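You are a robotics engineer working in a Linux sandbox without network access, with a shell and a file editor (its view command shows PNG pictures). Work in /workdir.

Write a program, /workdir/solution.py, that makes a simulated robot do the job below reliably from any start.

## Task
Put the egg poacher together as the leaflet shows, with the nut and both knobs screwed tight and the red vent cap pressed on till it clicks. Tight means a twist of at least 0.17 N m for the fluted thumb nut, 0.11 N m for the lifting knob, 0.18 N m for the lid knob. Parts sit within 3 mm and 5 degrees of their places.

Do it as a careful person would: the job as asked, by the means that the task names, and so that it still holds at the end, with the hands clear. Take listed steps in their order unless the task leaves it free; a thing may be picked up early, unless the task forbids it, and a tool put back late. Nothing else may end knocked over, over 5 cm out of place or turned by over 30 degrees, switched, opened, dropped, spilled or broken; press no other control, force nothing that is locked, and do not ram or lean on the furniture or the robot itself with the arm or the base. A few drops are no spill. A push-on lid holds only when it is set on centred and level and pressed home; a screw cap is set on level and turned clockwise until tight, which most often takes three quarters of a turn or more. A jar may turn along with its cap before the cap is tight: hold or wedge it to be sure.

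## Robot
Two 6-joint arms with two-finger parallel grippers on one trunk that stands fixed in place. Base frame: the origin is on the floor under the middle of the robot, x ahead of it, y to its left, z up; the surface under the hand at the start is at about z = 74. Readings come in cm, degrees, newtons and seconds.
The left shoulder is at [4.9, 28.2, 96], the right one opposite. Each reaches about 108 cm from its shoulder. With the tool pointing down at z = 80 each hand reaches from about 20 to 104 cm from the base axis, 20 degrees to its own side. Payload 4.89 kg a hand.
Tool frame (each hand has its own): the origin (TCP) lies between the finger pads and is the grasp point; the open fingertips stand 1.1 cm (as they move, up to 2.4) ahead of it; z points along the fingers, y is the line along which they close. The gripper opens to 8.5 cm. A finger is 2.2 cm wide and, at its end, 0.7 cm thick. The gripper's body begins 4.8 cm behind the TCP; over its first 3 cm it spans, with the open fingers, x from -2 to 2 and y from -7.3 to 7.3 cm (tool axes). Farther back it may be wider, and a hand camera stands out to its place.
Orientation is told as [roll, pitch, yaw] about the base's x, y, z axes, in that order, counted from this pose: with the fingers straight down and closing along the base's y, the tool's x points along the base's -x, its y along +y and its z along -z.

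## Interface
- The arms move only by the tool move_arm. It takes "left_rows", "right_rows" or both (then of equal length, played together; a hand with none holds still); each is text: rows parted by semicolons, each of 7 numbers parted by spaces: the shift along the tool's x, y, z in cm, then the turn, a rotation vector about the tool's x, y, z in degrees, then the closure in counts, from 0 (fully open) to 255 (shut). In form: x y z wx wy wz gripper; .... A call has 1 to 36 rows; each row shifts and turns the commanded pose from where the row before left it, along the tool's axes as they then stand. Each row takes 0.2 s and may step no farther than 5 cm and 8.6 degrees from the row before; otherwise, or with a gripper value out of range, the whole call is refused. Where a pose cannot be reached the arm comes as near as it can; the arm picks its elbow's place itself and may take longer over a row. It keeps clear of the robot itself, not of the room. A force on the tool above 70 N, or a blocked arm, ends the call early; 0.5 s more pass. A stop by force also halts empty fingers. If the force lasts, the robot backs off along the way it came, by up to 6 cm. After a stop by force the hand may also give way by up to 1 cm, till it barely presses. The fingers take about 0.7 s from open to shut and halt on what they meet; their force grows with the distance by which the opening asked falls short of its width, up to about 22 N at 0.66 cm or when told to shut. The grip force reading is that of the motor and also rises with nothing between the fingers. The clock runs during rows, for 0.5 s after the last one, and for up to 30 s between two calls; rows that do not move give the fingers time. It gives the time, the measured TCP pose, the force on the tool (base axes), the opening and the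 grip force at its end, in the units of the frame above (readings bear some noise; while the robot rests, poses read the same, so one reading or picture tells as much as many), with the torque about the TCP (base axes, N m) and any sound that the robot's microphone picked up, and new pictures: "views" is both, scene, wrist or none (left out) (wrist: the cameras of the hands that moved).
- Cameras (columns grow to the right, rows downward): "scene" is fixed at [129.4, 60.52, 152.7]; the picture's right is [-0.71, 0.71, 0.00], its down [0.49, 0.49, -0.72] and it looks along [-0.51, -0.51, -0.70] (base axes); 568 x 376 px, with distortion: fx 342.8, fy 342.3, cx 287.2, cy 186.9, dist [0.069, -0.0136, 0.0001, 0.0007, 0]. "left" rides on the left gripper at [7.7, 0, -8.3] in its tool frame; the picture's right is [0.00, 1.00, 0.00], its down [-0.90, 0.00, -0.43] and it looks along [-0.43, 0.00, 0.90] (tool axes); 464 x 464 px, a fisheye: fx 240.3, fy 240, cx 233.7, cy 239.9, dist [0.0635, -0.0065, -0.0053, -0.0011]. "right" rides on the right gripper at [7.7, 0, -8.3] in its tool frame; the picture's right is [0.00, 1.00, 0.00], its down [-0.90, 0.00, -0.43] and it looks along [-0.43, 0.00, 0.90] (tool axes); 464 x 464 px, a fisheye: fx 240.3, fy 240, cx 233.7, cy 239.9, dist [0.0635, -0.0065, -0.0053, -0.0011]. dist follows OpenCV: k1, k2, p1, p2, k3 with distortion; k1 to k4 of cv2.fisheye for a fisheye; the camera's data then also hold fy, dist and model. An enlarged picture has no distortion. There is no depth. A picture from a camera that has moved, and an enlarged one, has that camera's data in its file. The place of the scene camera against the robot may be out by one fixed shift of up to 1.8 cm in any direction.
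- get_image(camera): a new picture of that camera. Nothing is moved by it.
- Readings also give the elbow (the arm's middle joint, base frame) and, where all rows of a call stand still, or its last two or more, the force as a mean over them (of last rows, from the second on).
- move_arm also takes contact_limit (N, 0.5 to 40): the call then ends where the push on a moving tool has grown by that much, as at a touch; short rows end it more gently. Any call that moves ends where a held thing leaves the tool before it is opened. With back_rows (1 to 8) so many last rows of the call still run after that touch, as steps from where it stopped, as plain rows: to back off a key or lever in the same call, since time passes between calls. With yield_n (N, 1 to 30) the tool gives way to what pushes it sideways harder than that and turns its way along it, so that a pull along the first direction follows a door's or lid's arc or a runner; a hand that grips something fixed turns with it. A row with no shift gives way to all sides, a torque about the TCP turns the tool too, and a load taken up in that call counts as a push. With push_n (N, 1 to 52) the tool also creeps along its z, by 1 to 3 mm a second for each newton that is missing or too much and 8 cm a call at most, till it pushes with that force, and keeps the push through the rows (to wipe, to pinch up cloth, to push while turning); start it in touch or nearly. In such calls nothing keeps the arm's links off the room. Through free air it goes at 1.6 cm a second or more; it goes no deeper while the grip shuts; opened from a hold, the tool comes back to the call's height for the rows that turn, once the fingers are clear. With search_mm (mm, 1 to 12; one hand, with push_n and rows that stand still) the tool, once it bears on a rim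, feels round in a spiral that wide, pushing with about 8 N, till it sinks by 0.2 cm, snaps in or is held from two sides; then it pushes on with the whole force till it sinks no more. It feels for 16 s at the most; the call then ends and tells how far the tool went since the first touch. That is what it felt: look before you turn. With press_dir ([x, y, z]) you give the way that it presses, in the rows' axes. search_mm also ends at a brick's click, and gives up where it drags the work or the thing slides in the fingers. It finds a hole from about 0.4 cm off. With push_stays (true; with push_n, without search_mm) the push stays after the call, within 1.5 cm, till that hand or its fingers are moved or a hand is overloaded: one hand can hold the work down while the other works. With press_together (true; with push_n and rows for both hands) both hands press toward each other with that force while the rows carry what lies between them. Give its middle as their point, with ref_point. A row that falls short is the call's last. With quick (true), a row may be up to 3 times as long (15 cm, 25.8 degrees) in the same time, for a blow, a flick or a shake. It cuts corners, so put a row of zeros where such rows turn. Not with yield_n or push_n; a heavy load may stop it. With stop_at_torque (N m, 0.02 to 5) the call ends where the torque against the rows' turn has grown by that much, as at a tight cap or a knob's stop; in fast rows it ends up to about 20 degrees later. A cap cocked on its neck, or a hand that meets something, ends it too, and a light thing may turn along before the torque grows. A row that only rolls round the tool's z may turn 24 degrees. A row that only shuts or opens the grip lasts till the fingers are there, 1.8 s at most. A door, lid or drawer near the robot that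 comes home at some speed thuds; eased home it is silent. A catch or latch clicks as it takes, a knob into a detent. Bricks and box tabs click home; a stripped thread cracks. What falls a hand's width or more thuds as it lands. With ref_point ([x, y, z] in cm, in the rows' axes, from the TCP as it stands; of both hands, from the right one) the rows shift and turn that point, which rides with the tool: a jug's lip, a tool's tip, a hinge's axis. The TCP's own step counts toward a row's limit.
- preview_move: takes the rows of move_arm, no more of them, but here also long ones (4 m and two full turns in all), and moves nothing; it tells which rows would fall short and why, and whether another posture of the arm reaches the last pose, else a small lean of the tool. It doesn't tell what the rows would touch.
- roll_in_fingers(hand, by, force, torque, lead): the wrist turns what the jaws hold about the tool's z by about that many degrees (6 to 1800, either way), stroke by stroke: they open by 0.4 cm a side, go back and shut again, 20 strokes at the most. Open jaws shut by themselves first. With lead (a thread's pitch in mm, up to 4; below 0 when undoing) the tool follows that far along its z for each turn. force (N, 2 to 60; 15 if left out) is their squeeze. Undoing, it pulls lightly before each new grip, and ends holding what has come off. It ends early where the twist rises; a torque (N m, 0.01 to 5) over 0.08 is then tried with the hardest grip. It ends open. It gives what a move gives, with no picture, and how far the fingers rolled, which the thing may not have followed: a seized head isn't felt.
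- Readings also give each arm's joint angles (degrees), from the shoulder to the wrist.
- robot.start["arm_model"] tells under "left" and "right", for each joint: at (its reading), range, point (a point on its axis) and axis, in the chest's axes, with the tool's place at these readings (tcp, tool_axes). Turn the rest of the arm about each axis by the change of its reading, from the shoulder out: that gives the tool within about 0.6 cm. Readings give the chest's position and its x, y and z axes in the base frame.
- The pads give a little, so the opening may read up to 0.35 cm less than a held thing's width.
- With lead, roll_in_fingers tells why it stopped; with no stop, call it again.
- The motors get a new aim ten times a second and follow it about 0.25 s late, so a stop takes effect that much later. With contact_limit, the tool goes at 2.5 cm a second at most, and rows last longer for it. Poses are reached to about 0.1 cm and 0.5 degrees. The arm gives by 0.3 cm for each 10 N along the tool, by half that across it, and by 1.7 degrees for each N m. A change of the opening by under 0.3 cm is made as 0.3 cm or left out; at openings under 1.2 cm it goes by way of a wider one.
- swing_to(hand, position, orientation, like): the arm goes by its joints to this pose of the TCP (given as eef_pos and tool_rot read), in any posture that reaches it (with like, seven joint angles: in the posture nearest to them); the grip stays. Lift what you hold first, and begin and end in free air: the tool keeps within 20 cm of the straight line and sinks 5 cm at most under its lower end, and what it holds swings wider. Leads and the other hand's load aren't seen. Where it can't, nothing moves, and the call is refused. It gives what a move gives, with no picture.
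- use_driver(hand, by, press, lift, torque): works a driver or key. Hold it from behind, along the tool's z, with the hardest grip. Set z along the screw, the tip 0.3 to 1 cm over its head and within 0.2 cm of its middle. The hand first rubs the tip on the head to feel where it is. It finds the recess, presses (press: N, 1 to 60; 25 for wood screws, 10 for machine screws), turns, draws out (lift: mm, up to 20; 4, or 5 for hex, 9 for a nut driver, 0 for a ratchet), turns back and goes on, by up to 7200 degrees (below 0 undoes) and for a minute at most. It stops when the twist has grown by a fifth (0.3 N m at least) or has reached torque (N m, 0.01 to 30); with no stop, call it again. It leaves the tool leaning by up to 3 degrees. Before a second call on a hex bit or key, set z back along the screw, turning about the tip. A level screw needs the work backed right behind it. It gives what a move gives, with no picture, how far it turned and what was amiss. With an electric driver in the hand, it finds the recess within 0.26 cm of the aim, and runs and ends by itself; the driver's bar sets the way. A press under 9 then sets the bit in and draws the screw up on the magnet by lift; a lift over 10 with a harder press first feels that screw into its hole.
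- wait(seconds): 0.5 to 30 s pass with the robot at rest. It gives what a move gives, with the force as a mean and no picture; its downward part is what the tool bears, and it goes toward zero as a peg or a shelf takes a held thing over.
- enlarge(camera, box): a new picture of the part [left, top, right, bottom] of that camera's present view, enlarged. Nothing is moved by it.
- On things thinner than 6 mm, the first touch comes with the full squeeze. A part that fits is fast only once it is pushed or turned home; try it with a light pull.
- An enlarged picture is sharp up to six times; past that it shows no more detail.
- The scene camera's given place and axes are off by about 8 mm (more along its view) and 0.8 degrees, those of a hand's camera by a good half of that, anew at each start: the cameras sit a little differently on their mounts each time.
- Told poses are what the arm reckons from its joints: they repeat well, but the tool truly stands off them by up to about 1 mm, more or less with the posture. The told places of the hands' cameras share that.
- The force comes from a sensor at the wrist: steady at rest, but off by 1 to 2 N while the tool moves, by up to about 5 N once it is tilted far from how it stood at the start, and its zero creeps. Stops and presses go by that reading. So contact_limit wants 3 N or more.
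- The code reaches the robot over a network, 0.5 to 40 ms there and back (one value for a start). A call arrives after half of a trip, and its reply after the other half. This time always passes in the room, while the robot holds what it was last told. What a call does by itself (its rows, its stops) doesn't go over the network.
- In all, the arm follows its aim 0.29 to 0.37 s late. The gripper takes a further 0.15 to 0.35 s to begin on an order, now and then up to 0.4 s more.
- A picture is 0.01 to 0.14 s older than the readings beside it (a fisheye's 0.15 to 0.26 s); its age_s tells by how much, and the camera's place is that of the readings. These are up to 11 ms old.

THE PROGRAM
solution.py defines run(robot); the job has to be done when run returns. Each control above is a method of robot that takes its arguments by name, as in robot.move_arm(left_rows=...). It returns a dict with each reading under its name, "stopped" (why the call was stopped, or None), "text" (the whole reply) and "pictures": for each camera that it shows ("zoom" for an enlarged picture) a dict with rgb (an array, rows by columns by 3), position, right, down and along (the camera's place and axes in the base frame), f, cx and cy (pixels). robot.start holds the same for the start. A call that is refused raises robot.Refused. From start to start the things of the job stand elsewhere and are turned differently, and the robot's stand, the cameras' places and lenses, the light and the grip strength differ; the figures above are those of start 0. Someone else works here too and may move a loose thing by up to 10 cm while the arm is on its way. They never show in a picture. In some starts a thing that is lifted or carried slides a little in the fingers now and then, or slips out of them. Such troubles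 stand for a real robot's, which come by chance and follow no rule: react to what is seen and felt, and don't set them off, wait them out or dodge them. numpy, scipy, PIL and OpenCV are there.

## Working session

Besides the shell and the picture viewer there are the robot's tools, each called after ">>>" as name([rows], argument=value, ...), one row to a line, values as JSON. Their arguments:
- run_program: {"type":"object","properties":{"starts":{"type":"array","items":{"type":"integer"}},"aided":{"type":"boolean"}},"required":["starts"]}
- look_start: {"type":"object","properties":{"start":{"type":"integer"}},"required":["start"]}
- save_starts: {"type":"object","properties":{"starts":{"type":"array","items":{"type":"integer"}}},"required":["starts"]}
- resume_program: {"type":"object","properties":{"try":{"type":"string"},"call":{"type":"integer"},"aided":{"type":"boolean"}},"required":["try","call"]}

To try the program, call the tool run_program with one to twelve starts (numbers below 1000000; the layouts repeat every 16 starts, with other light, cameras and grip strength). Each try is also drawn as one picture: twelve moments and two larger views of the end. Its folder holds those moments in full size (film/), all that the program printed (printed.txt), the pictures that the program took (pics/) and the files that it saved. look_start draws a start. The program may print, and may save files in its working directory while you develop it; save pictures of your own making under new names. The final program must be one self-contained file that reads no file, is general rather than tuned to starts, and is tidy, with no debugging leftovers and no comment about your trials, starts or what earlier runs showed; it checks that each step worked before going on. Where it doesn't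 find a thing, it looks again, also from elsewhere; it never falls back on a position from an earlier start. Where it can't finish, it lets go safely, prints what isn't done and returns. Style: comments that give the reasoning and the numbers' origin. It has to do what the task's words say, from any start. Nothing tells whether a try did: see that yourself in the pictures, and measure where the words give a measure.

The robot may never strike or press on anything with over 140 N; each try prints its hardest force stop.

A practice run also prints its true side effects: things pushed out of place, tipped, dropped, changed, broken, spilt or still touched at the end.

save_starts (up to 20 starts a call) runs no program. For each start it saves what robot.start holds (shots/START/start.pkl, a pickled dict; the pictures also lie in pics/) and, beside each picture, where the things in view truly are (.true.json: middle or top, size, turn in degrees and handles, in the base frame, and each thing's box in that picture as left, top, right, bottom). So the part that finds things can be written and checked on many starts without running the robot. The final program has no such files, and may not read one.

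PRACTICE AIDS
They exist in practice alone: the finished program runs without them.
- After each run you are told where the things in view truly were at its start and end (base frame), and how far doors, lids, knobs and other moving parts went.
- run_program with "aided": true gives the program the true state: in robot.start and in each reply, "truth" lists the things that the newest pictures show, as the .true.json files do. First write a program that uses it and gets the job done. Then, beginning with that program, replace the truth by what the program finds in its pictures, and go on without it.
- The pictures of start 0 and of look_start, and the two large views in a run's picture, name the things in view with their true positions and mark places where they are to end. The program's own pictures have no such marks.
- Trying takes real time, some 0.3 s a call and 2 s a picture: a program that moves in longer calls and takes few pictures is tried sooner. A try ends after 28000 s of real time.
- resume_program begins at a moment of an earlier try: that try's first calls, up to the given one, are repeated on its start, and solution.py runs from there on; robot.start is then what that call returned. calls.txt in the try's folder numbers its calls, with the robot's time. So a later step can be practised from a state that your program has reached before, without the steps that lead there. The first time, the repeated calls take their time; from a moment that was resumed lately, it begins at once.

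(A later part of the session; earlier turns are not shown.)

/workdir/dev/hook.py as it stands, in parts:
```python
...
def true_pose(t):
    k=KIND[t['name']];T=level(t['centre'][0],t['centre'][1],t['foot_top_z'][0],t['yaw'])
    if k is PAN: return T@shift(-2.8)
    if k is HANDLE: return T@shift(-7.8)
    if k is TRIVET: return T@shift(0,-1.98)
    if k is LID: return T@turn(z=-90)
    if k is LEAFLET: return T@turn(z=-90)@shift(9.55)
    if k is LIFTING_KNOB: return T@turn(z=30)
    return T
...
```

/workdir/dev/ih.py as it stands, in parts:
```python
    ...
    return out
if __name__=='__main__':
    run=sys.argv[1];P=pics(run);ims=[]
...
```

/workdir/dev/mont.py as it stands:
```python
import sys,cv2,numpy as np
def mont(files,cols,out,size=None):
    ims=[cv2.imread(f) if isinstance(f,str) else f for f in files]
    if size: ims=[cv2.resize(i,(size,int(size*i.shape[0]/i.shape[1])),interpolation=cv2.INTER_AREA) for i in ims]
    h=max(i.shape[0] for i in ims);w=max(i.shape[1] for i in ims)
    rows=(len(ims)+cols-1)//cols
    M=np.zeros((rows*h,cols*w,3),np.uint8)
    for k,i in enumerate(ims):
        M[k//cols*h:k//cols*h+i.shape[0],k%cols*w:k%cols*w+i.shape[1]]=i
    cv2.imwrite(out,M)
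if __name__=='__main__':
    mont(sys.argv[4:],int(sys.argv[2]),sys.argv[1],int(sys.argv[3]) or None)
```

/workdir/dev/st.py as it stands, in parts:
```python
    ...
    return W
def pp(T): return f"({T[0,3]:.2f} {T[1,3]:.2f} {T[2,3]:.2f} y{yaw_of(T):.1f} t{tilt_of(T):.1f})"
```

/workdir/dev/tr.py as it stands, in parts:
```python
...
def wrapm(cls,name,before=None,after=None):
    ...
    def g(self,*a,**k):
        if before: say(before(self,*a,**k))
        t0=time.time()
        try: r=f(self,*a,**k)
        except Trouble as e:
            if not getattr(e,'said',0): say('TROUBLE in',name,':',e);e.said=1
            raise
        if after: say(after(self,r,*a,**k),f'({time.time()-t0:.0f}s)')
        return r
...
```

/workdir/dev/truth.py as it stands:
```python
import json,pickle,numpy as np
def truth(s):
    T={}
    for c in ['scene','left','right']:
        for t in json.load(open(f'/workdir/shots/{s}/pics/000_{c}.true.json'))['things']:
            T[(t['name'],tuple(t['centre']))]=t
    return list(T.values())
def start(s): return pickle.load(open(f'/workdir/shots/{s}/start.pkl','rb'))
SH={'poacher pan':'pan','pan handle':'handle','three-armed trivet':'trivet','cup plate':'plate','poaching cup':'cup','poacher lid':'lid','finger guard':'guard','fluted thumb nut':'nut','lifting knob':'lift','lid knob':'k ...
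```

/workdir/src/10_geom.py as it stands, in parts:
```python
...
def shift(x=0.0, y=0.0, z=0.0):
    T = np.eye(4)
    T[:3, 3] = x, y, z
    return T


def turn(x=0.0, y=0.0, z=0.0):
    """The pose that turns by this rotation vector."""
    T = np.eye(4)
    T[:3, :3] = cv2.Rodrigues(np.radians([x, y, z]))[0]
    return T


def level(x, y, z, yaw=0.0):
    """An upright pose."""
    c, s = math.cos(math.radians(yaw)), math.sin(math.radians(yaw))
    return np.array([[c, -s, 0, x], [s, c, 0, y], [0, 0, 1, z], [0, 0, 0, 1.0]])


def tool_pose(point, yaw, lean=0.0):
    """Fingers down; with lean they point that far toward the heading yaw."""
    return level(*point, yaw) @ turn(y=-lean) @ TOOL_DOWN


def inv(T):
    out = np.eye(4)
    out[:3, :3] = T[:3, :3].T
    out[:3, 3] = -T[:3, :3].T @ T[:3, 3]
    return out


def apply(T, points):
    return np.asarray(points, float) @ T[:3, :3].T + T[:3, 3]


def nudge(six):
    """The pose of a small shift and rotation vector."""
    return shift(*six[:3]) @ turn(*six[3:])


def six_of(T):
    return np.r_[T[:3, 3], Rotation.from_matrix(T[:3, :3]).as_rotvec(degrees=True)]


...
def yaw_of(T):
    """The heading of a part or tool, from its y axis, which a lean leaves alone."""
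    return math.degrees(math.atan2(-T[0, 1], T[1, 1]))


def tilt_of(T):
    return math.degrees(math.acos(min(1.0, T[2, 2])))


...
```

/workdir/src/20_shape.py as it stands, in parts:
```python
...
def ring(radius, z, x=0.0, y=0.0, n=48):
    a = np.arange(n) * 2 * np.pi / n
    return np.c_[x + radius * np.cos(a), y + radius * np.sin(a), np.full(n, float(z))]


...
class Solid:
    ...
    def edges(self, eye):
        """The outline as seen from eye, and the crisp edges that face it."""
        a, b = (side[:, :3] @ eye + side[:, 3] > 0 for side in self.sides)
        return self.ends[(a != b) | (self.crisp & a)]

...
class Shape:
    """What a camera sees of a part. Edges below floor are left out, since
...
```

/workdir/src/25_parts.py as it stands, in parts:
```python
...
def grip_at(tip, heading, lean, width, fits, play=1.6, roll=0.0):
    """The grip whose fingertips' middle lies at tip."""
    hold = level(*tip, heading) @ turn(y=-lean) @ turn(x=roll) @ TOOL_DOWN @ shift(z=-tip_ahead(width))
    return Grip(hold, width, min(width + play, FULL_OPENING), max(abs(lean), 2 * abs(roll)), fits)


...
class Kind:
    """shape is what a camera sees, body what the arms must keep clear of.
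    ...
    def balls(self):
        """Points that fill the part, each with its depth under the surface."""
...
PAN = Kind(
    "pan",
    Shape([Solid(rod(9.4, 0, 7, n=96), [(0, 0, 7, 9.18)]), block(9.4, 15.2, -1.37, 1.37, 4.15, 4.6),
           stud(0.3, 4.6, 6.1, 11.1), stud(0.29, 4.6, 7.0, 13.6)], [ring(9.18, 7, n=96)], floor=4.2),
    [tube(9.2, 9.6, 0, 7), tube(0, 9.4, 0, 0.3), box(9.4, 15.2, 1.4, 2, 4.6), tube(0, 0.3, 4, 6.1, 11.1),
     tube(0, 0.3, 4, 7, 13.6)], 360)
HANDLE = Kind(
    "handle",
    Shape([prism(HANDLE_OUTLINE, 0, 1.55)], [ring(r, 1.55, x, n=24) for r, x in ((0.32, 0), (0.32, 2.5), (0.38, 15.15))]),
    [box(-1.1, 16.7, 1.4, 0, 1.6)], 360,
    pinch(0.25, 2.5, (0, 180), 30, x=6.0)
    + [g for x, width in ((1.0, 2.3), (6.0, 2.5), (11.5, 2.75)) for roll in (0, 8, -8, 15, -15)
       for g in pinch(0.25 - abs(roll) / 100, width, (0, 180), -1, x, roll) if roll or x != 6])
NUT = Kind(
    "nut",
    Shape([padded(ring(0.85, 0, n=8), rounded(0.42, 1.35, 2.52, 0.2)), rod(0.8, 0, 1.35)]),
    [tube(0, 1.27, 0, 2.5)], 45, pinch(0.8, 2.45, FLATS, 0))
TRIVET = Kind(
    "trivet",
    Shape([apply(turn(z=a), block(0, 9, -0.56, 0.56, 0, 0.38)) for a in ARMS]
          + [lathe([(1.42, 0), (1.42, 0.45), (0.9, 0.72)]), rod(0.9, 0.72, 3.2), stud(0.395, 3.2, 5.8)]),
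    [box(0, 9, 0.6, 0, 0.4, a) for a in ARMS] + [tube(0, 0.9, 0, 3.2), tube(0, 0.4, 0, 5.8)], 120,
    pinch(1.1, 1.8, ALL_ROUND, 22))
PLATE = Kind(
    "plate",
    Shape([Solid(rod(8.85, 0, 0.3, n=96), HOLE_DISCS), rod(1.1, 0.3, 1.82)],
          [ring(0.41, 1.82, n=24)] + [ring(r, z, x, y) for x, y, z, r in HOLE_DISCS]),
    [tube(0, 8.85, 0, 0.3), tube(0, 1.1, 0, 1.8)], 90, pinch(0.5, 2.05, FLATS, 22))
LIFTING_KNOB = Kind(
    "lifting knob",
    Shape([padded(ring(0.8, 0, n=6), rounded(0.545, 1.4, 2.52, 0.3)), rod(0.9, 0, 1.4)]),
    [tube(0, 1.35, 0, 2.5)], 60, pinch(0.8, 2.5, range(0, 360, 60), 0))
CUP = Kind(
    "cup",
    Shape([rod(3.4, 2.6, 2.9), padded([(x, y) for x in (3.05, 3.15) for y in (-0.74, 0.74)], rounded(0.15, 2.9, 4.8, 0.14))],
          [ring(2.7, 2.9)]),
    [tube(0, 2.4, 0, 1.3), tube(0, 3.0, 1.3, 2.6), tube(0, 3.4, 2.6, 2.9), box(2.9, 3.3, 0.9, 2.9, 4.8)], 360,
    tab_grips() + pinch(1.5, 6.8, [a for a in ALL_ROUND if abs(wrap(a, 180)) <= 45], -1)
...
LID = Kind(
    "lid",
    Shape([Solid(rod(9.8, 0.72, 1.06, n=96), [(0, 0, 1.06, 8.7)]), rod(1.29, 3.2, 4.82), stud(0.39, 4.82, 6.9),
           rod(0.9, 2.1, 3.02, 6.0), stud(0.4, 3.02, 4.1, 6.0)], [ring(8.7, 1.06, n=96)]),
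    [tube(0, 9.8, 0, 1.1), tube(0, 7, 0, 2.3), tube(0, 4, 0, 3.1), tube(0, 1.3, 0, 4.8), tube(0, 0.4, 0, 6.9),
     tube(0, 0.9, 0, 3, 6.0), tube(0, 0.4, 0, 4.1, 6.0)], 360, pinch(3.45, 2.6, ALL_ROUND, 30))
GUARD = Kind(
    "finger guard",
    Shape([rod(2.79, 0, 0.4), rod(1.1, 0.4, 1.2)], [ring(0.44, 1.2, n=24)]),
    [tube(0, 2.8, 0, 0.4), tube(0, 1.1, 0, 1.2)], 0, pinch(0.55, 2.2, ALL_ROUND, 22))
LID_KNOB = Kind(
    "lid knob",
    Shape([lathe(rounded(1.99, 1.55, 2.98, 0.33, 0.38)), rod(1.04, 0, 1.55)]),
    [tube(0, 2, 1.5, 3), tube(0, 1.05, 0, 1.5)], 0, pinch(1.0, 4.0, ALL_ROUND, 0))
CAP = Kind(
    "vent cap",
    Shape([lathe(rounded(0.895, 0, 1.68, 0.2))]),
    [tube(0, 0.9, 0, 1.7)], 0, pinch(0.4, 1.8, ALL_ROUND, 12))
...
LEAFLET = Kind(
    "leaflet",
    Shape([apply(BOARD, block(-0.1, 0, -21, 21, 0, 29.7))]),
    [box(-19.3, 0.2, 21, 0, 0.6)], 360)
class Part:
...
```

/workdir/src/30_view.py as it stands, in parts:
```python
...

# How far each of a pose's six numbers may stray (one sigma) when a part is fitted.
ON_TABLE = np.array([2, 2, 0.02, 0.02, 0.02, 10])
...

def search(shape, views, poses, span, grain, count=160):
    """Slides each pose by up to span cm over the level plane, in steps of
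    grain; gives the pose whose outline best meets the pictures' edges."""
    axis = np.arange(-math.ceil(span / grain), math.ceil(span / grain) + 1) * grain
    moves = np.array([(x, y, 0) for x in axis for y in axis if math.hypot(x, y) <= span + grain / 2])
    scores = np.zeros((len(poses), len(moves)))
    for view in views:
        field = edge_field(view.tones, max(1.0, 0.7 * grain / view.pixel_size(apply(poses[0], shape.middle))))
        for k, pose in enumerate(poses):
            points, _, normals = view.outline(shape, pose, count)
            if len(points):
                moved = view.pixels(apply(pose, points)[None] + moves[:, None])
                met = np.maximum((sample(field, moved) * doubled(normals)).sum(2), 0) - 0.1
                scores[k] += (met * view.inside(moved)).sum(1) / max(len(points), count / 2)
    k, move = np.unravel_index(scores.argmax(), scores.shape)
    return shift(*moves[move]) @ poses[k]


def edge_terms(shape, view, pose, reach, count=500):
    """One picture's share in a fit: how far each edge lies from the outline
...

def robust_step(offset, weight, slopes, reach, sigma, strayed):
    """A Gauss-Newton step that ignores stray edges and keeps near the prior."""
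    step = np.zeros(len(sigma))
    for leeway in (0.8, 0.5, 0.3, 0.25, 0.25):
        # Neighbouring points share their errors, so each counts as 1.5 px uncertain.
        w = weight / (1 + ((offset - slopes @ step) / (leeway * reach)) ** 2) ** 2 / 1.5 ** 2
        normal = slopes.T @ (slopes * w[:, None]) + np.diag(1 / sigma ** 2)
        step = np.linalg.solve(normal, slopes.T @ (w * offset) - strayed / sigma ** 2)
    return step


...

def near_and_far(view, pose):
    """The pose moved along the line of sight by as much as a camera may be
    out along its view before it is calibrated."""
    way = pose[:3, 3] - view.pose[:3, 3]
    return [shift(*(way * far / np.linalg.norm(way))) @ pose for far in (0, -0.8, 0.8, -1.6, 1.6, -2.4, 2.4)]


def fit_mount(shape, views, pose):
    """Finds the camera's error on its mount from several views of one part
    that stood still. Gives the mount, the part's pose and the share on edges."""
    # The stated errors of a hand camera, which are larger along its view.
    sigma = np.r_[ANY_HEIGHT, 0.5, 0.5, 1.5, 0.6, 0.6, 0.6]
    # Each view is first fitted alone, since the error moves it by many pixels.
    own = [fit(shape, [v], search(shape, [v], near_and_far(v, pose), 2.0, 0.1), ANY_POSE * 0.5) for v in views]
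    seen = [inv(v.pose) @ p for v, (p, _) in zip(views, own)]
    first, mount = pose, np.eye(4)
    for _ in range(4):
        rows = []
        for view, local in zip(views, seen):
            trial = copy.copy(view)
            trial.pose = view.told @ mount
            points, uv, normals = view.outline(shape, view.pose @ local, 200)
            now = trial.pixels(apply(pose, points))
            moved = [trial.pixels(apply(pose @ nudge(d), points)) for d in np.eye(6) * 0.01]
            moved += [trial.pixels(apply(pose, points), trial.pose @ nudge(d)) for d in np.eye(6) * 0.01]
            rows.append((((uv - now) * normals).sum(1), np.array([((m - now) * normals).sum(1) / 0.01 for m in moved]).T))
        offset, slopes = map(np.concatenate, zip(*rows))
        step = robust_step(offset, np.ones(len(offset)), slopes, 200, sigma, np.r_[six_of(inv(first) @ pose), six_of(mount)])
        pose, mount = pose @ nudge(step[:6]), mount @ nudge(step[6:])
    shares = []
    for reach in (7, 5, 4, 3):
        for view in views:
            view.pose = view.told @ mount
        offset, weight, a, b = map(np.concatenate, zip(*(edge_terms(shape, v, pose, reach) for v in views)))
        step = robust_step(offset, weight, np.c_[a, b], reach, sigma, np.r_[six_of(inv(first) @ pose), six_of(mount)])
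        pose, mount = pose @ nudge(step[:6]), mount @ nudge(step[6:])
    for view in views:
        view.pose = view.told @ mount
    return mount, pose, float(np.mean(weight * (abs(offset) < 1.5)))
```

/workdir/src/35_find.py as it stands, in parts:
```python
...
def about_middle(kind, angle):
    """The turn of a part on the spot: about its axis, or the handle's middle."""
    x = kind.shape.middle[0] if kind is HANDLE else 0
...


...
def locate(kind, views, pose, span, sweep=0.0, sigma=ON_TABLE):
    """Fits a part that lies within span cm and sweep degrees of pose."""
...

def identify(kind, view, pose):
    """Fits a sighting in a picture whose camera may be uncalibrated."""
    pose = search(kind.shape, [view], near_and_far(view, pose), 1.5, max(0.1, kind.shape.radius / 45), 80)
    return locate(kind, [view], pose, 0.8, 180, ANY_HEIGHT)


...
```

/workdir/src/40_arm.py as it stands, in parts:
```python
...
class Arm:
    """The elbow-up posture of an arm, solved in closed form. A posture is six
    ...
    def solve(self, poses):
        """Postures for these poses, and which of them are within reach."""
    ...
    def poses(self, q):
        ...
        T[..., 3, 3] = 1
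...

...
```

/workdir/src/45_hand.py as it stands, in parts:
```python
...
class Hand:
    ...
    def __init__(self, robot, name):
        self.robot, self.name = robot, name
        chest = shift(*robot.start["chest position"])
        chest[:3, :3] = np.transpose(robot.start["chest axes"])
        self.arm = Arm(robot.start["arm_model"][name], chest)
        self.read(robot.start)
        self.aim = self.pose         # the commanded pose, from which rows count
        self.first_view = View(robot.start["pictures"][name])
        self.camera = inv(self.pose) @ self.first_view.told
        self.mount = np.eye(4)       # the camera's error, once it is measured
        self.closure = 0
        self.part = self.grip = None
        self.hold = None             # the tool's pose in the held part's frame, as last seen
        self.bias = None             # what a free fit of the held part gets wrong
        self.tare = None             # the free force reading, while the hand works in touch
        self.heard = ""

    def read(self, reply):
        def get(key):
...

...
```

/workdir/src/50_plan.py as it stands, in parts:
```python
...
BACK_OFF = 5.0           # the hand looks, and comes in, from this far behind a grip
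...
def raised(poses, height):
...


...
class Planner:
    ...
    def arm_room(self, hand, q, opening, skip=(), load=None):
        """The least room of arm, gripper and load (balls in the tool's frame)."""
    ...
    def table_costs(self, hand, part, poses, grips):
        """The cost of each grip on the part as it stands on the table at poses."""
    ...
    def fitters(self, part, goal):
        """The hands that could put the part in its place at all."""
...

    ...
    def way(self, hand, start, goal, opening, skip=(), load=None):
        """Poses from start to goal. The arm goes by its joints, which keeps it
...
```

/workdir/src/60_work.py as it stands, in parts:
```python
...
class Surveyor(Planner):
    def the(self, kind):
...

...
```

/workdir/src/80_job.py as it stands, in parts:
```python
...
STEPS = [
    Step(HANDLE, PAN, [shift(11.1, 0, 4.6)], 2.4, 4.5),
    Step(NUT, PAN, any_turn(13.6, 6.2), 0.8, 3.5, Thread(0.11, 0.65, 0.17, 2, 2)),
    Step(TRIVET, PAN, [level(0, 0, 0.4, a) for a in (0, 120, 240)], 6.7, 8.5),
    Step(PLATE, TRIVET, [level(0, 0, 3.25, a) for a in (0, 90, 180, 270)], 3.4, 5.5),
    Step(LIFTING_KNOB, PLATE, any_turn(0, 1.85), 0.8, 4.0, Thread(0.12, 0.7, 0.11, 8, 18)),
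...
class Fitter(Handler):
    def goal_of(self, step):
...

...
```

```bash
cd /workdir && cp -r src /tmp/src_017 && python3 - <<'EOF'
import re
p='src/30_view.py';s=open(p).read()
old=s[s.index("# How far each of a pose's six numbers"):s.index("def search(")]
s=s.replace(old,'''# The ways in which a pose may stray when a part is fitted: each column is a
# shift and turn in the part's frame, one sigma long.
UPRIGHT = np.diag([2, 2, 0, 0, 0, 10.0])
ANY_HEIGHT = np.diag([2, 2, 1, 0, 0, 10.0])
ANY_POSE = np.diag([0.5, 0.5, 0.5, 2.5, 2.5, 5])


''')
old=s[s.index("def robust_step("):s.index("def near_and_far(")]
s=s.replace(old,'''def robust_step(offset, weight, slopes, reach, strayed):
    """A Gauss-Newton step, in sigmas, that ignores stray edges and keeps near the prior."""
    step = np.zeros(len(strayed))
    for share in (0.8, 0.5, 0.3, 0.25, 0.25):
        # Neighbouring points share their errors, so each counts as 1.5 px uncertain.
        w = weight / (1 + ((offset - slopes @ step) / (share * reach)) ** 2) ** 2 / 1.5 ** 2
        step = np.linalg.solve(slopes.T @ (slopes * w[:, None]) + np.eye(len(step)), slopes.T @ (w * offset) - strayed)
    return step


def fit(shape, views, pose, leeway=UPRIGHT, reaches=(8, 5, 3.5, 2.5, 2.5)):
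    """Refines a pose; also gives the share of the outline that lies on edges."""
    first, strayed = pose, np.zeros(leeway.shape[1])
    for reach in reaches:
        offset, weight, slopes, _ = map(np.concatenate, zip(*(edge_terms(shape, v, pose, reach) for v in views)))
        if len(offset) < 20:
            return first, 0.0
        step = robust_step(offset, weight, slopes @ leeway, reach, strayed)
        pose, strayed = pose @ nudge(leeway @ step), strayed + step
    return pose, float(np.mean(weight * (abs(offset - slopes @ leeway @ step) < 1.3)))


def agreement(shape, views, pose):
    """The share of the outline that lies on edges, with the pose as it is."""
    return fit(shape, views, pose, 0 * UPRIGHT, [2.5])[1]


''')
s=s.replace("sigma = np.r_[ANY_HEIGHT, 0.5, 0.5, 1.5, 0.6, 0.6, 0.6]","sigma = np.r_[ANY_HEIGHT.diagonal(), 0.5, 0.5, 1.5, 0.6, 0.6, 0.6]")
s=s.replace("2.0, 0.1), ANY_POSE * 0.5) for v","2.0, 0.1), ANY_POSE) for v")
s=s.replace("    first, mount = pose, np.eye(4)\n    for _ in range(4):","    mount, strayed = np.eye(4), np.zeros(12)\n    for _ in range(4):")
s=s.replace('''        step = robust_step(offset, np.ones(len(offset)), slopes, 200, sigma, np.r_[six_of(inv(first) @ pose), six_of(mount)])
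        pose, mount = pose @ nudge(step[:6]), mount @ nudge(step[6:])
    shares = []
''','''        step = robust_step(offset, np.ones(len(offset)), slopes * sigma, 200, strayed)
        pose, mount, strayed = pose @ nudge((step * sigma)[:6]), mount @ nudge((step * sigma)[6:]), strayed + step
''')
s=s.replace('''        step = robust_step(offset, weight, np.c_[a, b], reach, sigma, np.r_[six_of(inv(first) @ pose), six_of(mount)])
        pose, mount = pose @ nudge(step[:6]), mount @ nudge(step[6:])
''','''        step = robust_step(offset, weight, np.c_[a, b] * sigma, reach, strayed)
        pose, mount, strayed = pose @ nudge((step * sigma)[:6]), mount @ nudge((step * sigma)[6:]), strayed + step
''')
open(p,'w').write(s)
EOF
cat > dev/tp.py <<'EOF'
from lib import *
from truth import *
import time
KIND={'poacher pan':PAN,'pan handle':HANDLE,'three-armed trivet':TRIVET,'cup plate':PLATE,'poaching cup':CUP,'poacher lid':LID,'finger guard':GUARD,'fluted thumb nut':NUT,'lifting knob':LIFTING_KNOB,'lid knob':LID_KNOB,'vent cap':CAP,'leaflet':LEAFLET}
def true_pose(t):
    k=KIND[t['name']];T=level(t['centre'][0],t['centre'][1],t['foot_top_z'][0],t['yaw'])
    if k is PAN: return T@shift(-2.8)
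    if k is HANDLE: return T@shift(-7.8)
    if k is TRIVET: return T@shift(0,-1.98)
    if k is LID: return T@turn(z=-90)
    if k is LEAFLET: return T@turn(z=-90)@shift(9.55)
    if k is LIFTING_KNOB: return T@turn(z=30)
    return T
class FakeHand:
    part=None
    def __init__(s,n,d):
        s.name=n;s.arm=Arm(d['arm_model'][n],shift(0,0,96));s.pose=tool_pose((48,58*(1 if n=='left' else -1),112),0);s.posture=s.arm.solve(s.pose)[0]
def layout(s):
    d=start(s);W=Fitter([FakeHand(n,d) for n in('left','right')],74.)
    W.parts=[Part(KIND[t['name']],true_pose(t)) for t in truth(s)]
    W.bare=cv2.convexHull(np.vstack([apply(p.pose,p.kind.shape.corners)[:,:2] for p in W.parts if p.kind is not LEAFLET]).astype(np.float32))
    return W
def pp(T): return f"({T[0,3]:.2f} {T[1,3]:.2f} {T[2,3]:.2f} y{yaw_of(T):.1f} t{tilt_of(T):.1f})"
def plot(W,f):
    im=np.full((620,480,3),255,np.uint8);px=lambda p:np.c_[(p[:,0]-5)*4,(80-p[:,1])*4].astype(np.int32)
    cv2.polylines(im,[px(W.bare.reshape(-1,2))],True,(200,200,200))
    for p in W.parts:
        for so in p.kind.shape.solids: cv2.polylines(im,[cv2.convexHull(px(apply(p.pose,so.corners)))],True,{CUP:(0,160,220),CAP:(0,0,255),LIFTING_KNOB:(255,0,0)}.get(p.kind,(0,0,0)))
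    for h in W.hands: cv2.circle(im,tuple(map(int,px(h.arm.shoulder[None])[0])),92*4,(0,200,0))
    cv2.putText(im,str(f),(5,20),0,.7,(0,0,0));return im
def sim(s,W=None):
    W=W or layout(s);out=[];t0=time.time()
    def do(part,m,rise=None):
        h=m.hand;a=part.pose@m.grip.hold@shift(z=-BACK_OFF)
        b=m.goal@m.grip.hold;b=raised(b,rise) if rise else b@shift(z=-BACK_OFF)
        w1=W.way(h,h.pose,a,m.grip.opening)
        load=part.kind.balls.copy();load[:,:3]=apply(inv(m.grip.hold),load[:,:3])
        w2=W.way(h,a,b,m.grip.width,[part],load)
        part.pose=m.goal
        return f"{h.name[0].upper()}{m.grip.lean or ''}"+('!w1' if w1 is None else '')+('!w2' if w2 is None else '')
    for step in STEPS:
        txt=step.kind.name[:6]+':'
        for _ in range(8):
            try: part,m,final=W.next_move(step)
            except Trouble as e:
                part=[p for p in W.parts if p.kind is step.kind and p.loose][0];txt+='FAIL'+str(part.pose[:2,3].round());part.pose=W.goal_of(step).poses[0];final=True
            else: txt+=('' if part.kind is step.kind else '['+part.kind.name[:6]+']')+do(part,m,step.rise*final)+(f'({m.cost:.1f})' if m.cost>(3 if final else 6) else '')+'>'*(not final)
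            if final: break
        else: txt+='LOOP'
        part.base=W.the(step.on);part.base.riders.append(part)
        if step.kind is not CUP: part.pose=part.base.pose@step.seats[0]
        if len(txt)>len(step.kind.name[:6])+4: out.append(txt)
    print(s,' '.join(out),f'{time.time()-t0:.0f}s',flush=True)
if __name__=='__main__':
    for s in map(int,sys.argv[1:]): sim(s)
EOF
cd dev && cat > t1.py <<'EOF'
from tp import *
ims=[plot(layout(s),s) for s in (2,3,6,7,8,9,15,1)]
cv2.imwrite('/workdir/pics/m.png',np.vstack([np.hstack(ims[:4]),np.hstack(ims[4:])]))
EOF
python3 t1.py
```

```text
Traceback (most recent call last):
  File "/workdir/dev/t1.py", line 1, in <module>
    from tp import *
  File "/workdir/dev/tp.py", line 1, in <module>
    from lib import *
  File "/workdir/dev/lib.py", line 3, in <module>
    for f in sorted(glob.glob('/workdir/src/[0-8]*.py')): exec(compile(open(f).read(),f,'exec'))
                                                          ~~~~^^^^^^^^^^^^^^^^^^^^^^^^^^^^^^^^^^
  File "/workdir/src/35_find.py", line 85, in <module>
    def locate(kind, views, pose, span, sweep=0.0, sigma=ON_TABLE):
                                                         ^^^^^^^^
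NameError: name 'ON_TABLE' is not defined
```

View /workdir/pics/m.png

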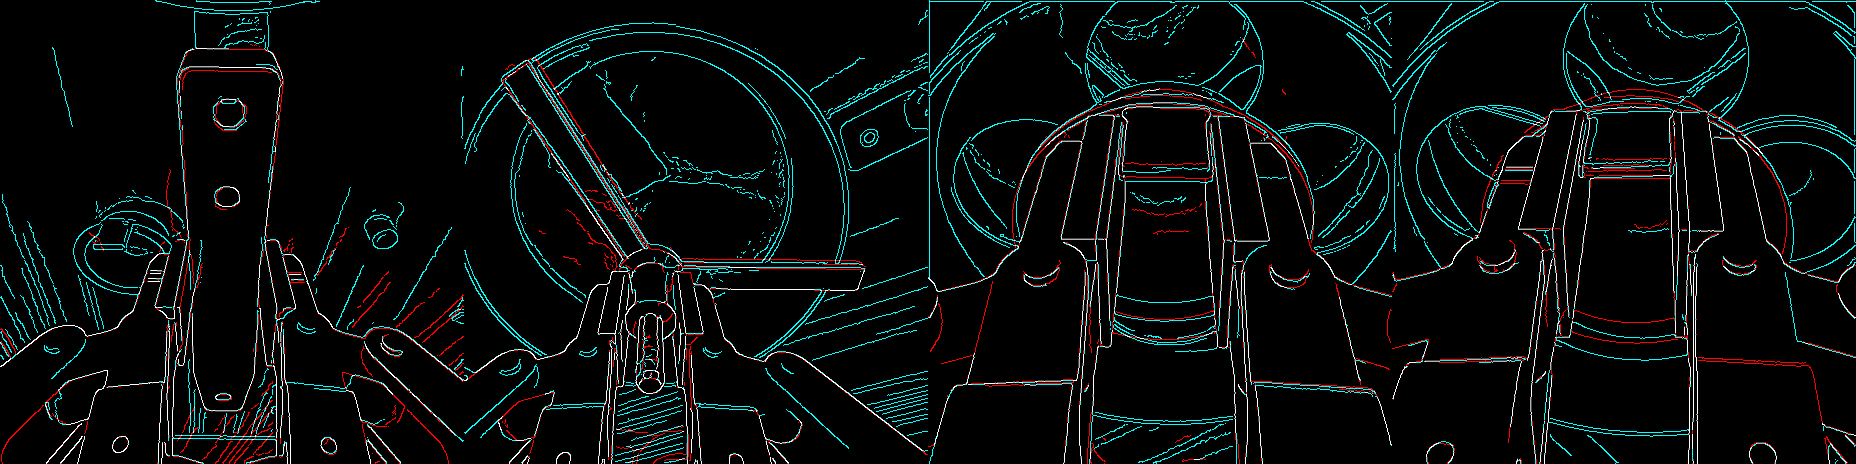

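```bash
cd /workdir && python3 - <<'EOF'
p='src/35_find.py';s=open(p).read()
old=s[s.index("def locate("):s.index("def identify(")]
s=s.replace(old,'''def locate(kind, views, pose, span, sweep=0.0, leeway=UPRIGHT):
    """Fits a part that lies within span cm and sweep degrees of pose."""
    shape = kind.shape
    grain = max(span / 14, shape.radius / 45)
    # Long or three-armed things meet no edge until their turn is nearly right.
    turns = np.arange(-12, 13, 3) if sweep and kind in (HANDLE, TRIVET, PLATE, HANDLED_PAN) else [0]
    found = search(shape, views, [pose @ about_middle(kind, a) for a in turns], span, grain)
    # Where little of the part shows, the search may be misled by what stands around it.
    pose, share = max((fit(shape, views, p, leeway) for p in (found, pose)), key=lambda result: result[1])
    if not (sweep > 12 and kind.period):
        return pose, share
    if kind is HANDLE:      # only its holes tell its two ends apart
        turned = [pose @ about_middle(kind, 180)] * (sweep >= 180)
    else:
        half = min(sweep, kind.period / 2)
        sectors = np.array_split(np.linspace(-half, half, math.ceil(half) + 1), math.ceil(half / 20))
        turned = [search(kind.marks, views, [pose @ turn(z=a) for a in sector], shape.radius / 70, shape.radius / 70, 80)
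                  for sector in sectors]
    fits = [(pose, share)] + [fit(shape, views, p, leeway) for p in turned]
    return max(fits, key=lambda result: result[1] + agreement(kind.marks, views, result[0]))


''')
open(p,'w').write(s)
p='src/25_parts.py';s=open(p).read()
s=s.replace('''NUT = Kind(''','''HANDLE_SEAT = shift(11.1, 0, 4.6)
# The handle hides the bracket that showed how the pan is turned, and takes its place.
HANDLED_PAN = Kind(
    "pan",
    Shape([PAN.shape.solids[0], apply(HANDLE_SEAT, HANDLE.shape.corners[:12])], [ring(9.18, 7, n=96)], floor=4.7),
    PAN.body, 360)
NUT = Kind(''',1)
open(p,'w').write(s)
EOF
cd dev; python3 t1.py
```

```text
(no output)
```

View /workdir/pics/m.png

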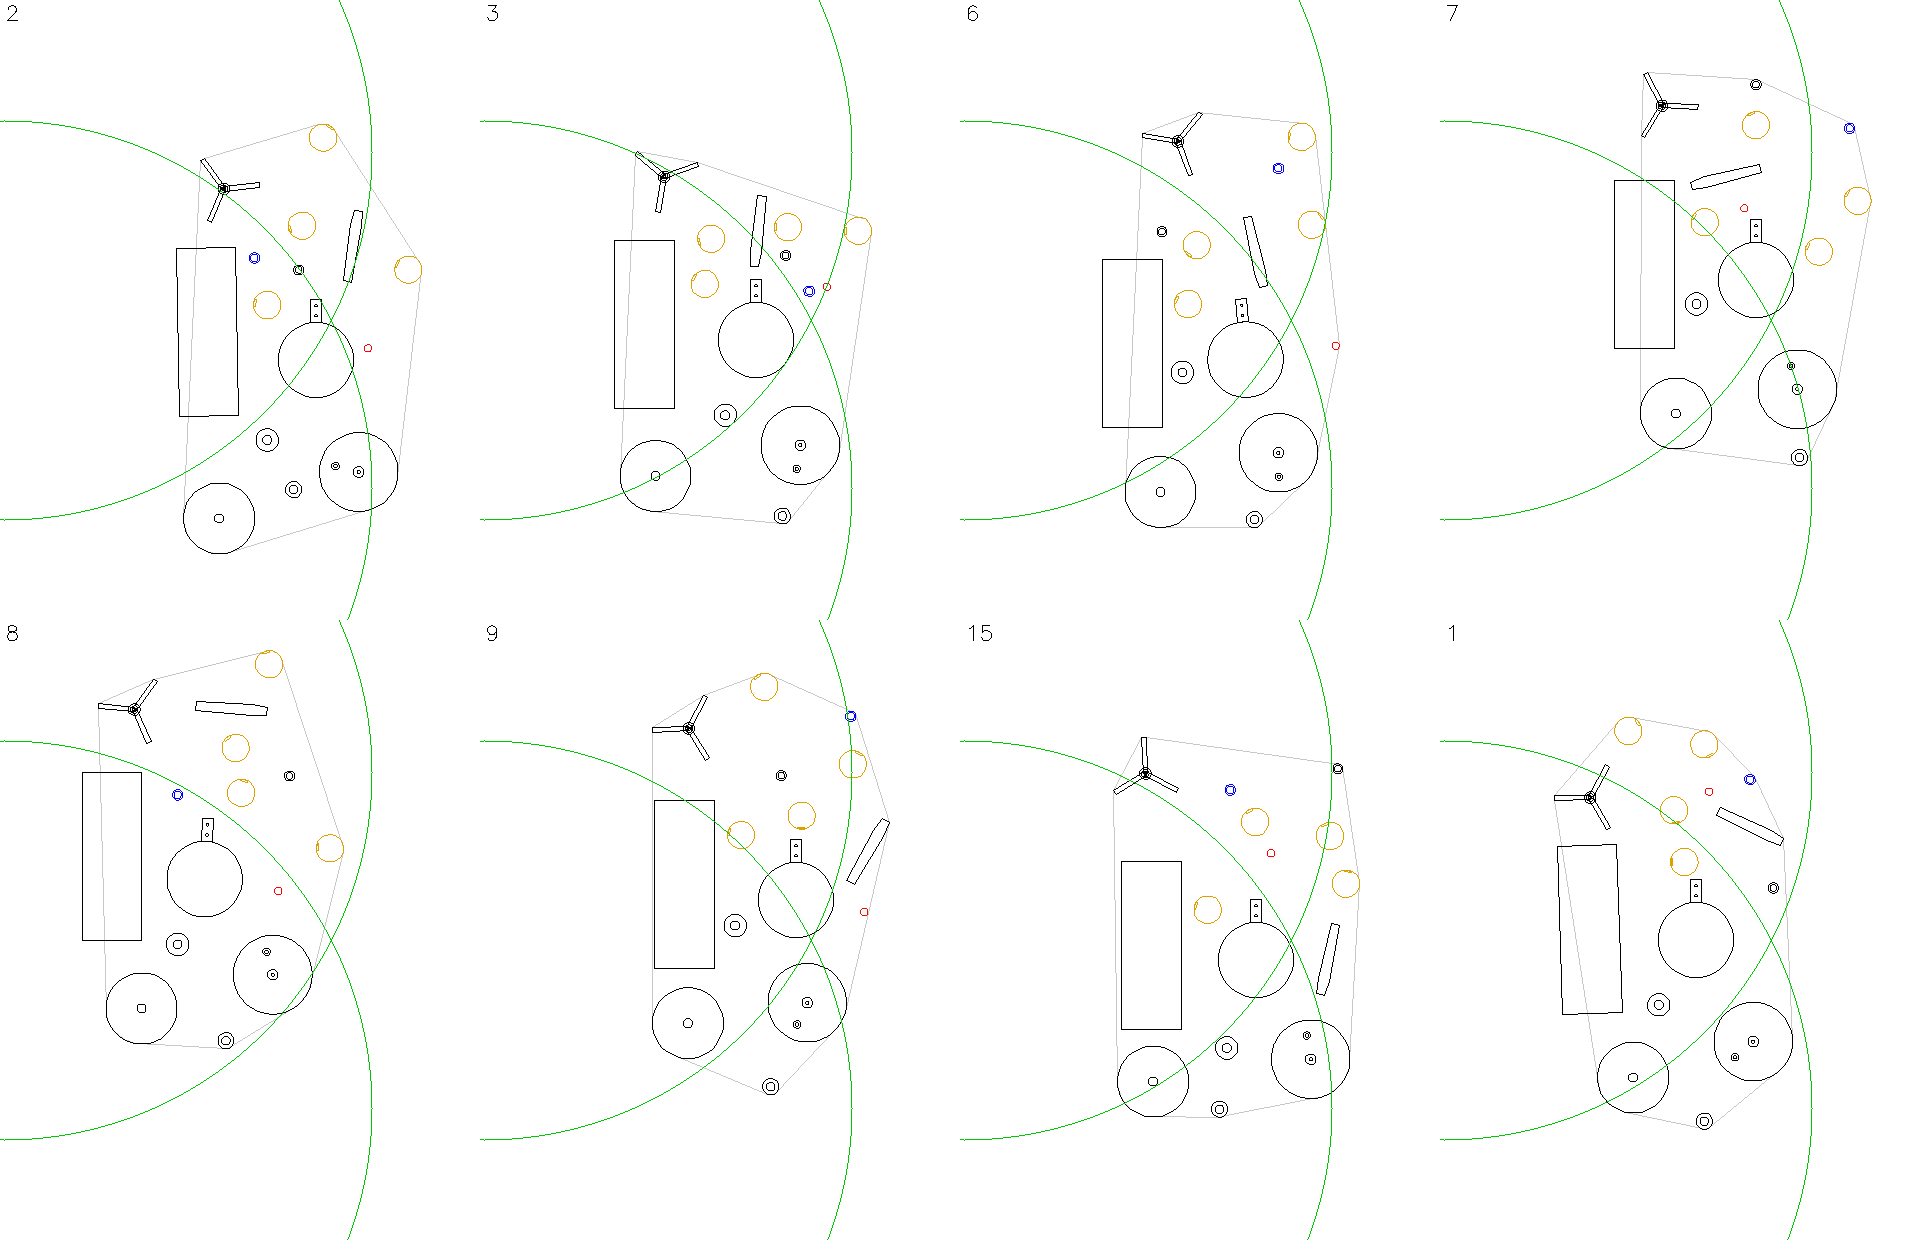

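```bash
cd /workdir/dev && cat > t1.py <<'EOF'
from tp import *
def best(W,part,grips,labels,n=4):
    out=[]
    for h in W.hands:
        c=W.table_costs(h,part,part.pose,grips)
        out+=[(round(float(c[k]),2),h.name[0],labels[k]) for k in np.argsort(c)[:n] if np.isfinite(c[k])]
    return sorted(out)[:n]
import lib
for s in (2,6,9):
    W=layout(s);cap=W.the(CAP)
    for rolls in ((0,),(8,-8),(15,-15),(25,-25)):
      for floor in (0.4,0.8):
        L=[(h,l,r) for h in range(0,360,10) for l in range(-44,52,4) for r in rolls]
        G=[grip_at((0,0,floor+1.1*abs(math.sin(math.radians(l)))+ .9*abs(math.sin(math.radians(r)))),h,l,1.8,False,play=1.2,roll=r) for h,l,r in L]
        print(s,rolls,floor,best(W,cap,G,L,2))
for s in (3,9,15):
    W=layout(s);p=W.the(HANDLE);print(s,pp(p.pose),best(W,p,HANDLE.grips,[(g.lean,g.width,g.fits) for g in HANDLE.grips]))
    print(' fitters',[h.name for h in W.fitters(p,W.goal_of(STEPS[0]))])
for s,xy in ((7,(109,30)),(8,(72,69))):
    W=layout(s);p=min((p for p in W.parts if p.kind is CUP),key=lambda p:np.linalg.norm(p.pose[:2,3]-xy));print(s,pp(p.pose),best(W,p,CUP.grips,[(g.lean,g.width,g.fits) for g in CUP.grips]))
EOF
python3 t1.py
```

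```text
2 (0,) 0.4 [(2.83, 'r', (330, 16, 0))]
2 (0,) 0.8 [(2.08, 'r', (330, 16, 0))]
2 (8, -8) 0.4 [(2.41, 'r', (330, 16, 8))]
2 (8, -8) 0.8 [(1.51, 'r', (330, 16, 8)), (2.83, 'r', (340, 16, 8))]
2 (15, -15) 0.4 [(2.68, 'r', (320, 12, 15)), (2.77, 'r', (330, 16, 15))]
2 (15, -15) 0.8 [(2.47, 'r', (330, 16, 15)), (2.57, 'r', (320, 12, 15))]
2 (25, -25) 0.4 [(3.72, 'r', (320, 12, 25)), (3.94, 'r', (330, 16, 25))]
2 (25, -25) 0.8 [(2.62, 'r', (320, 12, 25)), (3.37, 'r', (320, 16, 25))]
6 (0,) 0.4 [(2.33, 'r', (130, 36, 0)), (2.58, 'r', (130, 40, 0))]
6 (0,) 0.8 [(1.86, 'r', (130, 36, 0)), (2.54, 'r', (130, 40, 0))]
6 (8, -8) 0.4 [(1.74, 'r', (140, 36, -8)), (1.91, 'r', (140, 40, -8))]
6 (8, -8) 0.8 [(1.55, 'r', (140, 36, -8)), (1.64, 'r', (140, 32, -8))]
6 (15, -15) 0.4 [(1.5, 'r', (150, 32, -15)), (1.53, 'r', (140, 28, -15))]
6 (15, -15) 0.8 [(1.39, 'r', (150, 32, -15)), (1.41, 'r', (140, 28, -15))]
6 (25, -25) 0.4 [(2.12, 'r', (160, 32, -25)), (2.13, 'r', (160, 28, -25))]
6 (25, -25) 0.8 [(2.1, 'r', (150, 24, -25)), (2.12, 'r', (160, 32, -25))]
9 (0,) 0.4 []
9 (0,) 0.8 [(4.61, 'l', (210, -36, 0))]
9 (8, -8) 0.4 []
9 (8, -8) 0.8 [(3.57, 'l', (50, 32, -8)), (3.61, 'l', (60, 32, -8))]
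9 (15, -15) 0.4 []
9 (15, -15) 0.8 [(2.69, 'l', (60, 32, -15)), (3.4, 'l', (70, 32, -15))]
9 (25, -25) 0.4 [(3.79, 'r', (80, 44, 25)), (5.65, 'r', (240, -36, -25))]
9 (25, -25) 0.8 [(3.64, 'r', (80, 44, 25)), (3.93, 'l', (80, 24, -25))]
3 (75.42 29.96 74.00 y-96.0 t0.0) [(0.21, 'l', (0, 2.3, False)), (0.22, 'l', (0, 2.75, False)), (0.23, 'l', (0, 2.75, False)), (0.24, 'l', (0, 2.3, False))]
 fitters ['left', 'right']
9 (98.20 15.35 74.00 y60.0 t0.0) [(1.37, 'l', (30, 2.3, False)), (1.48, 'l', (30, 2.3, False)), (2.07, 'l', (30, 2.5, False)), (2.08, 'l', (30, 2.3, False))]
 fitters ['left']
15 (98.62 2.73 74.00 y-102.0 t0.0) [(1.39, 'r', (22, 2.75, False)), (1.5, 'r', (30, 2.75, False)), (1.51, 'r', (22, 2.75, False)), (1.62, 'r', (30, 2.75, False))]
 fitters ['left', 'right']
7 (109.40 29.80 74.00 y145.0 t0.0) []
8 (72.30 68.90 74.00 y103.0 t0.0) []
```

```bash
cd /workdir/dev && cat truth.py; cat > t1.py <<'EOF'
from tp import *
W=layout(8)
print([(p.kind.name,p.pose[:2,3].round()) for p in W.parts])
for s,xy in ((7,(109,30)),(8,(72,69))):
    W=layout(s);p=min((p for p in W.parts if p.kind is CUP),key=lambda p:np.linalg.norm(p.pose[:2,3]-xy))
    h=W.hands[0]
    for gr in CUP.grips:
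        for back in (0,5):
            T=p.pose@gr.hold@shift(z=-back);q,ok=h.arm.solve(T[None])
            if not ok: break
            rooms={o.kind.name+str(i):round(float(W.arm_room(h,q,gr.opening,[x for x in W.parts if x is not o])[0]),2) for i,o in enumerate(W.parts) if o is not p}
            if (s==7 or gr.fits): print(s,back,gr.lean,gr.width,np.degrees(q[0]).round(),{k:v for k,v in rooms.items() if v<.3})
EOF
python3 t1.py | head -50
```

```text
import json,pickle,numpy as np
def truth(s):
    T={}
    for c in ['scene','left','right']:
        for t in json.load(open(f'/workdir/shots/{s}/pics/000_{c}.true.json'))['things']:
            T[(t['name'],tuple(t['centre']))]=t
    return list(T.values())
def start(s): return pickle.load(open(f'/workdir/shots/{s}/start.pkl','rb'))
SH={'poacher pan':'pan','pan handle':'handle','three-armed trivet':'trivet','cup plate':'plate','poaching cup':'cup','poacher lid':'lid','finger guard':'guard','fluted thumb nut':'nut','lifting knob':'lift','lid knob':'knob','vent cap':'cap','leaflet':'leaflet'}
[('pan', array([56., 15.])), ('handle', array([55., 58.])), ('trivet', array([39., 58.])), ('plate', array([ 40., -17.])), ('cup', array([65., 37.])), ('cup', array([64., 48.])), ('cup', array([88., 23.])), ('cup', array([72., 69.])), ('lid', array([73., -9.])), ('finger guard', array([49., -1.])), ('nut', array([77., 41.])), ('lifting knob', array([49., 36.])), ('lid knob', array([ 62., -25.])), ('vent cap', array([75., 12.])), ('leaflet', array([40., 21.]))]
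7 0 44 6.8 [  7.  84.  23. -36. -28. 147.] {'leaflet14': -5.51}
7 5 44 6.8 [  9.  73.  40. -35. -29. 145.] {}
7 0 37 6.8 [  4.  83.  21. -35. -14. 160.] {'leaflet14': -5.95}
7 5 37 6.8 [  5.  72.  38. -34. -15. 160.] {}
7 0 44 6.8 [  5.  81.  31. -41. -17. 162.] {'leaflet14': -4.28}
7 5 44 6.8 [  6.  71.  46. -41. -18. 161.] {}
7 0 44 6.8 [  7.  84.  23. -36. -28. -33.] {'leaflet14': -5.51}
7 5 44 6.8 [  9.  73.  40. -35. -29. -35.] {}
7 0 50 6.8 [  8.  84.  28. -41. -32. -31.] {'leaflet14': -5.29}
7 5 50 6.8 [ 10.  74.  44. -40. -33. -33.] {}
7 0 37 6.8 [  4.  83.  21. -35. -14. -20.] {'leaflet14': -5.95}
7 5 37 6.8 [  5.  72.  38. -34. -15. -20.] {}
7 0 44 6.8 [  5.  81.  31. -41. -17. -18.] {'leaflet14': -4.28}
7 5 44 6.8 [  6.  71.  46. -41. -18. -19.] {}
7 0 50 6.8 [  5.  81.  35. -47. -19. -17.] {'leaflet14': -4.25}
7 5 50 6.8 [  7.  71.  51. -47. -20. -18.] {}
7 0 37 6.8 [  2.  83.  23. -37.  -4.  -5.] {'leaflet14': -5.57}
7 5 37 6.8 [  2.  72.  40. -37.  -4.  -6.] {}
7 0 44 6.8 [  2.  81.  32. -44.  -5.  -5.] {'leaflet14': -4.06}
7 5 44 6.8 [  2.  71.  48. -44.  -5.  -5.] {}
7 0 50 6.8 [  2.  81.  36. -50.  -5.  -5.] {'leaflet14': -4.07}
7 5 50 6.8 [  2.  71.  52. -50.  -6.  -5.] {}
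7 0 37 6.8 [ -1.  85.  17. -36.   7.   9.] {'leaflet14': -6.2}
7 5 37 6.8 [ -1.  74.  36. -36.   7.   9.] {}
7 0 44 6.8 [ -1.  83.  27. -43.   8.   8.] {'leaflet14': -5.37}
7 5 44 6.8 [ -2.  72.  44. -43.   8.   8.] {}
7 0 50 6.8 [ -2.  83.  31. -49.   9.   7.] {'leaflet14': -5.31}
7 5 50 6.8 [ -2.  73.  48. -49.   9.   8.] {}
8 0 0 1.8 [35. 43. 83. -0.  0. 68.] {'leaflet14': -0.93}
8 5 0 1.8 [35. 39. 81. -0.  0. 68.] {'leaflet14': -0.24}
8 0 0 1.8 [  35.   43.   83.   -0.    0. -112.] {'leaflet14': -0.93}
8 5 0 1.8 [  35.   39.   81.   -0.    0. -112.] {'leaflet14': -0.24}
8 0 12 1.8 [31. 43. 85. -4. 11. 72.] {'leaflet14': -0.51}
8 5 12 1.8 [30. 39. 84. -4. 11. 73.] {}
8 0 12 1.8 [  31.   43.   85.   -4.   11. -108.] {'leaflet14': -0.51}
8 5 12 1.8 [  30.   39.   84.   -4.   11. -107.] {}
8 0 22 1.8 [27. 44. 86. -6. 21. 75.] {'leaflet14': -0.28}
8 5 22 1.8 [26. 40. 85. -5. 21. 76.] {}
8 0 22 1.8 [  27.   44.   86.   -6.   21. -105.] {'leaflet14': -0.28}
8 5 22 1.8 [  26.   40.   85.   -5.   21. -104.] {}
```

```bash
cd /workdir/dev && cat > t1.py <<'EOF'
from tp import *
d=start(7);m=d['arm_model']['left']
for k in range(7): print(np.round(m['at'][k],1),m['range'][k],np.round(m['point'][k],1),np.round(m['axis'][k],2))
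print([ (s,start(s)['chest position']) for s in (0,1,7,8)])
W=layout(7);print(pp(W.the(LEAFLET).pose),W.hands[0].arm.shoulder,vars(W.hands[0].arm))
W=layout(8);p=min((p for p in W.parts if p.kind is CUP),key=lambda p:np.linalg.norm(p.pose[:2,3]-(72,69)));h=W.hands[0]
for gr in CUP.grips:
    T=p.pose@gr.hold;q,ok=h.arm.solve(T[None])
    rooms={o.kind.name+str(i):round(float(W.arm_room(h,q,gr.opening,[x for x in W.parts if x is not o])[0]),2) for i,o in enumerate(W.parts) if o is not p}
    if ok and rooms['leaflet14']>-.1: print(gr.lean,gr.width,round(yaw_of(T)),np.degrees(q[0]).round(),{k:v for k,v in rooms.items() if v<.5})
EOF
python3 t1.py | head -50
```

```text
8.4 [-170.0, 170.0] [ 6. 42.  0.] [ 0.  0. -1.]
7.4 [-95.0, 112.0] [ 4.  28.4  0. ] [0.15 0.99 0.  ]
0.0 [0.0, 0.0] [ 4.  28.4  0. ] [0. 0. 0.]
92.2 [2.0, 164.0] [11.3 40.5 42.2] [0.15 0.99 0.  ]
99.7 [-66.0, 273.0] [49.5 34.8 35.6] [-0.15 -0.99  0.  ]
90.0 [-170.0, 170.0] [47.7 22.3 35.6] [ 0.99 -0.15  0.  ]
8.5 [-175.0, 175.0] [57.6 20.8 25.6] [0. 0. 1.]
[(0, [0.0, 0.02, 96.01]), (1, [-0.0, 0.02, 96.0]), (7, [-0.01, 0.0, 96.0]), (8, [-0.02, -0.0, 96.01])]
(63.65 14.00 74.00 y-0.0 t0.0) [ 6. 42. 96.] {'shoulder': array([ 6., 42., 96.]), 'inward': np.float64(-1.0), 'offset': np.float64(-13.402459999999998), 'upper': np.float64(42.50323653085836), 'fore': np.float64(39.202867373974115), 'wrist': np.float64(9.997837), 'length': np.float64(24.200588000000003)}
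```

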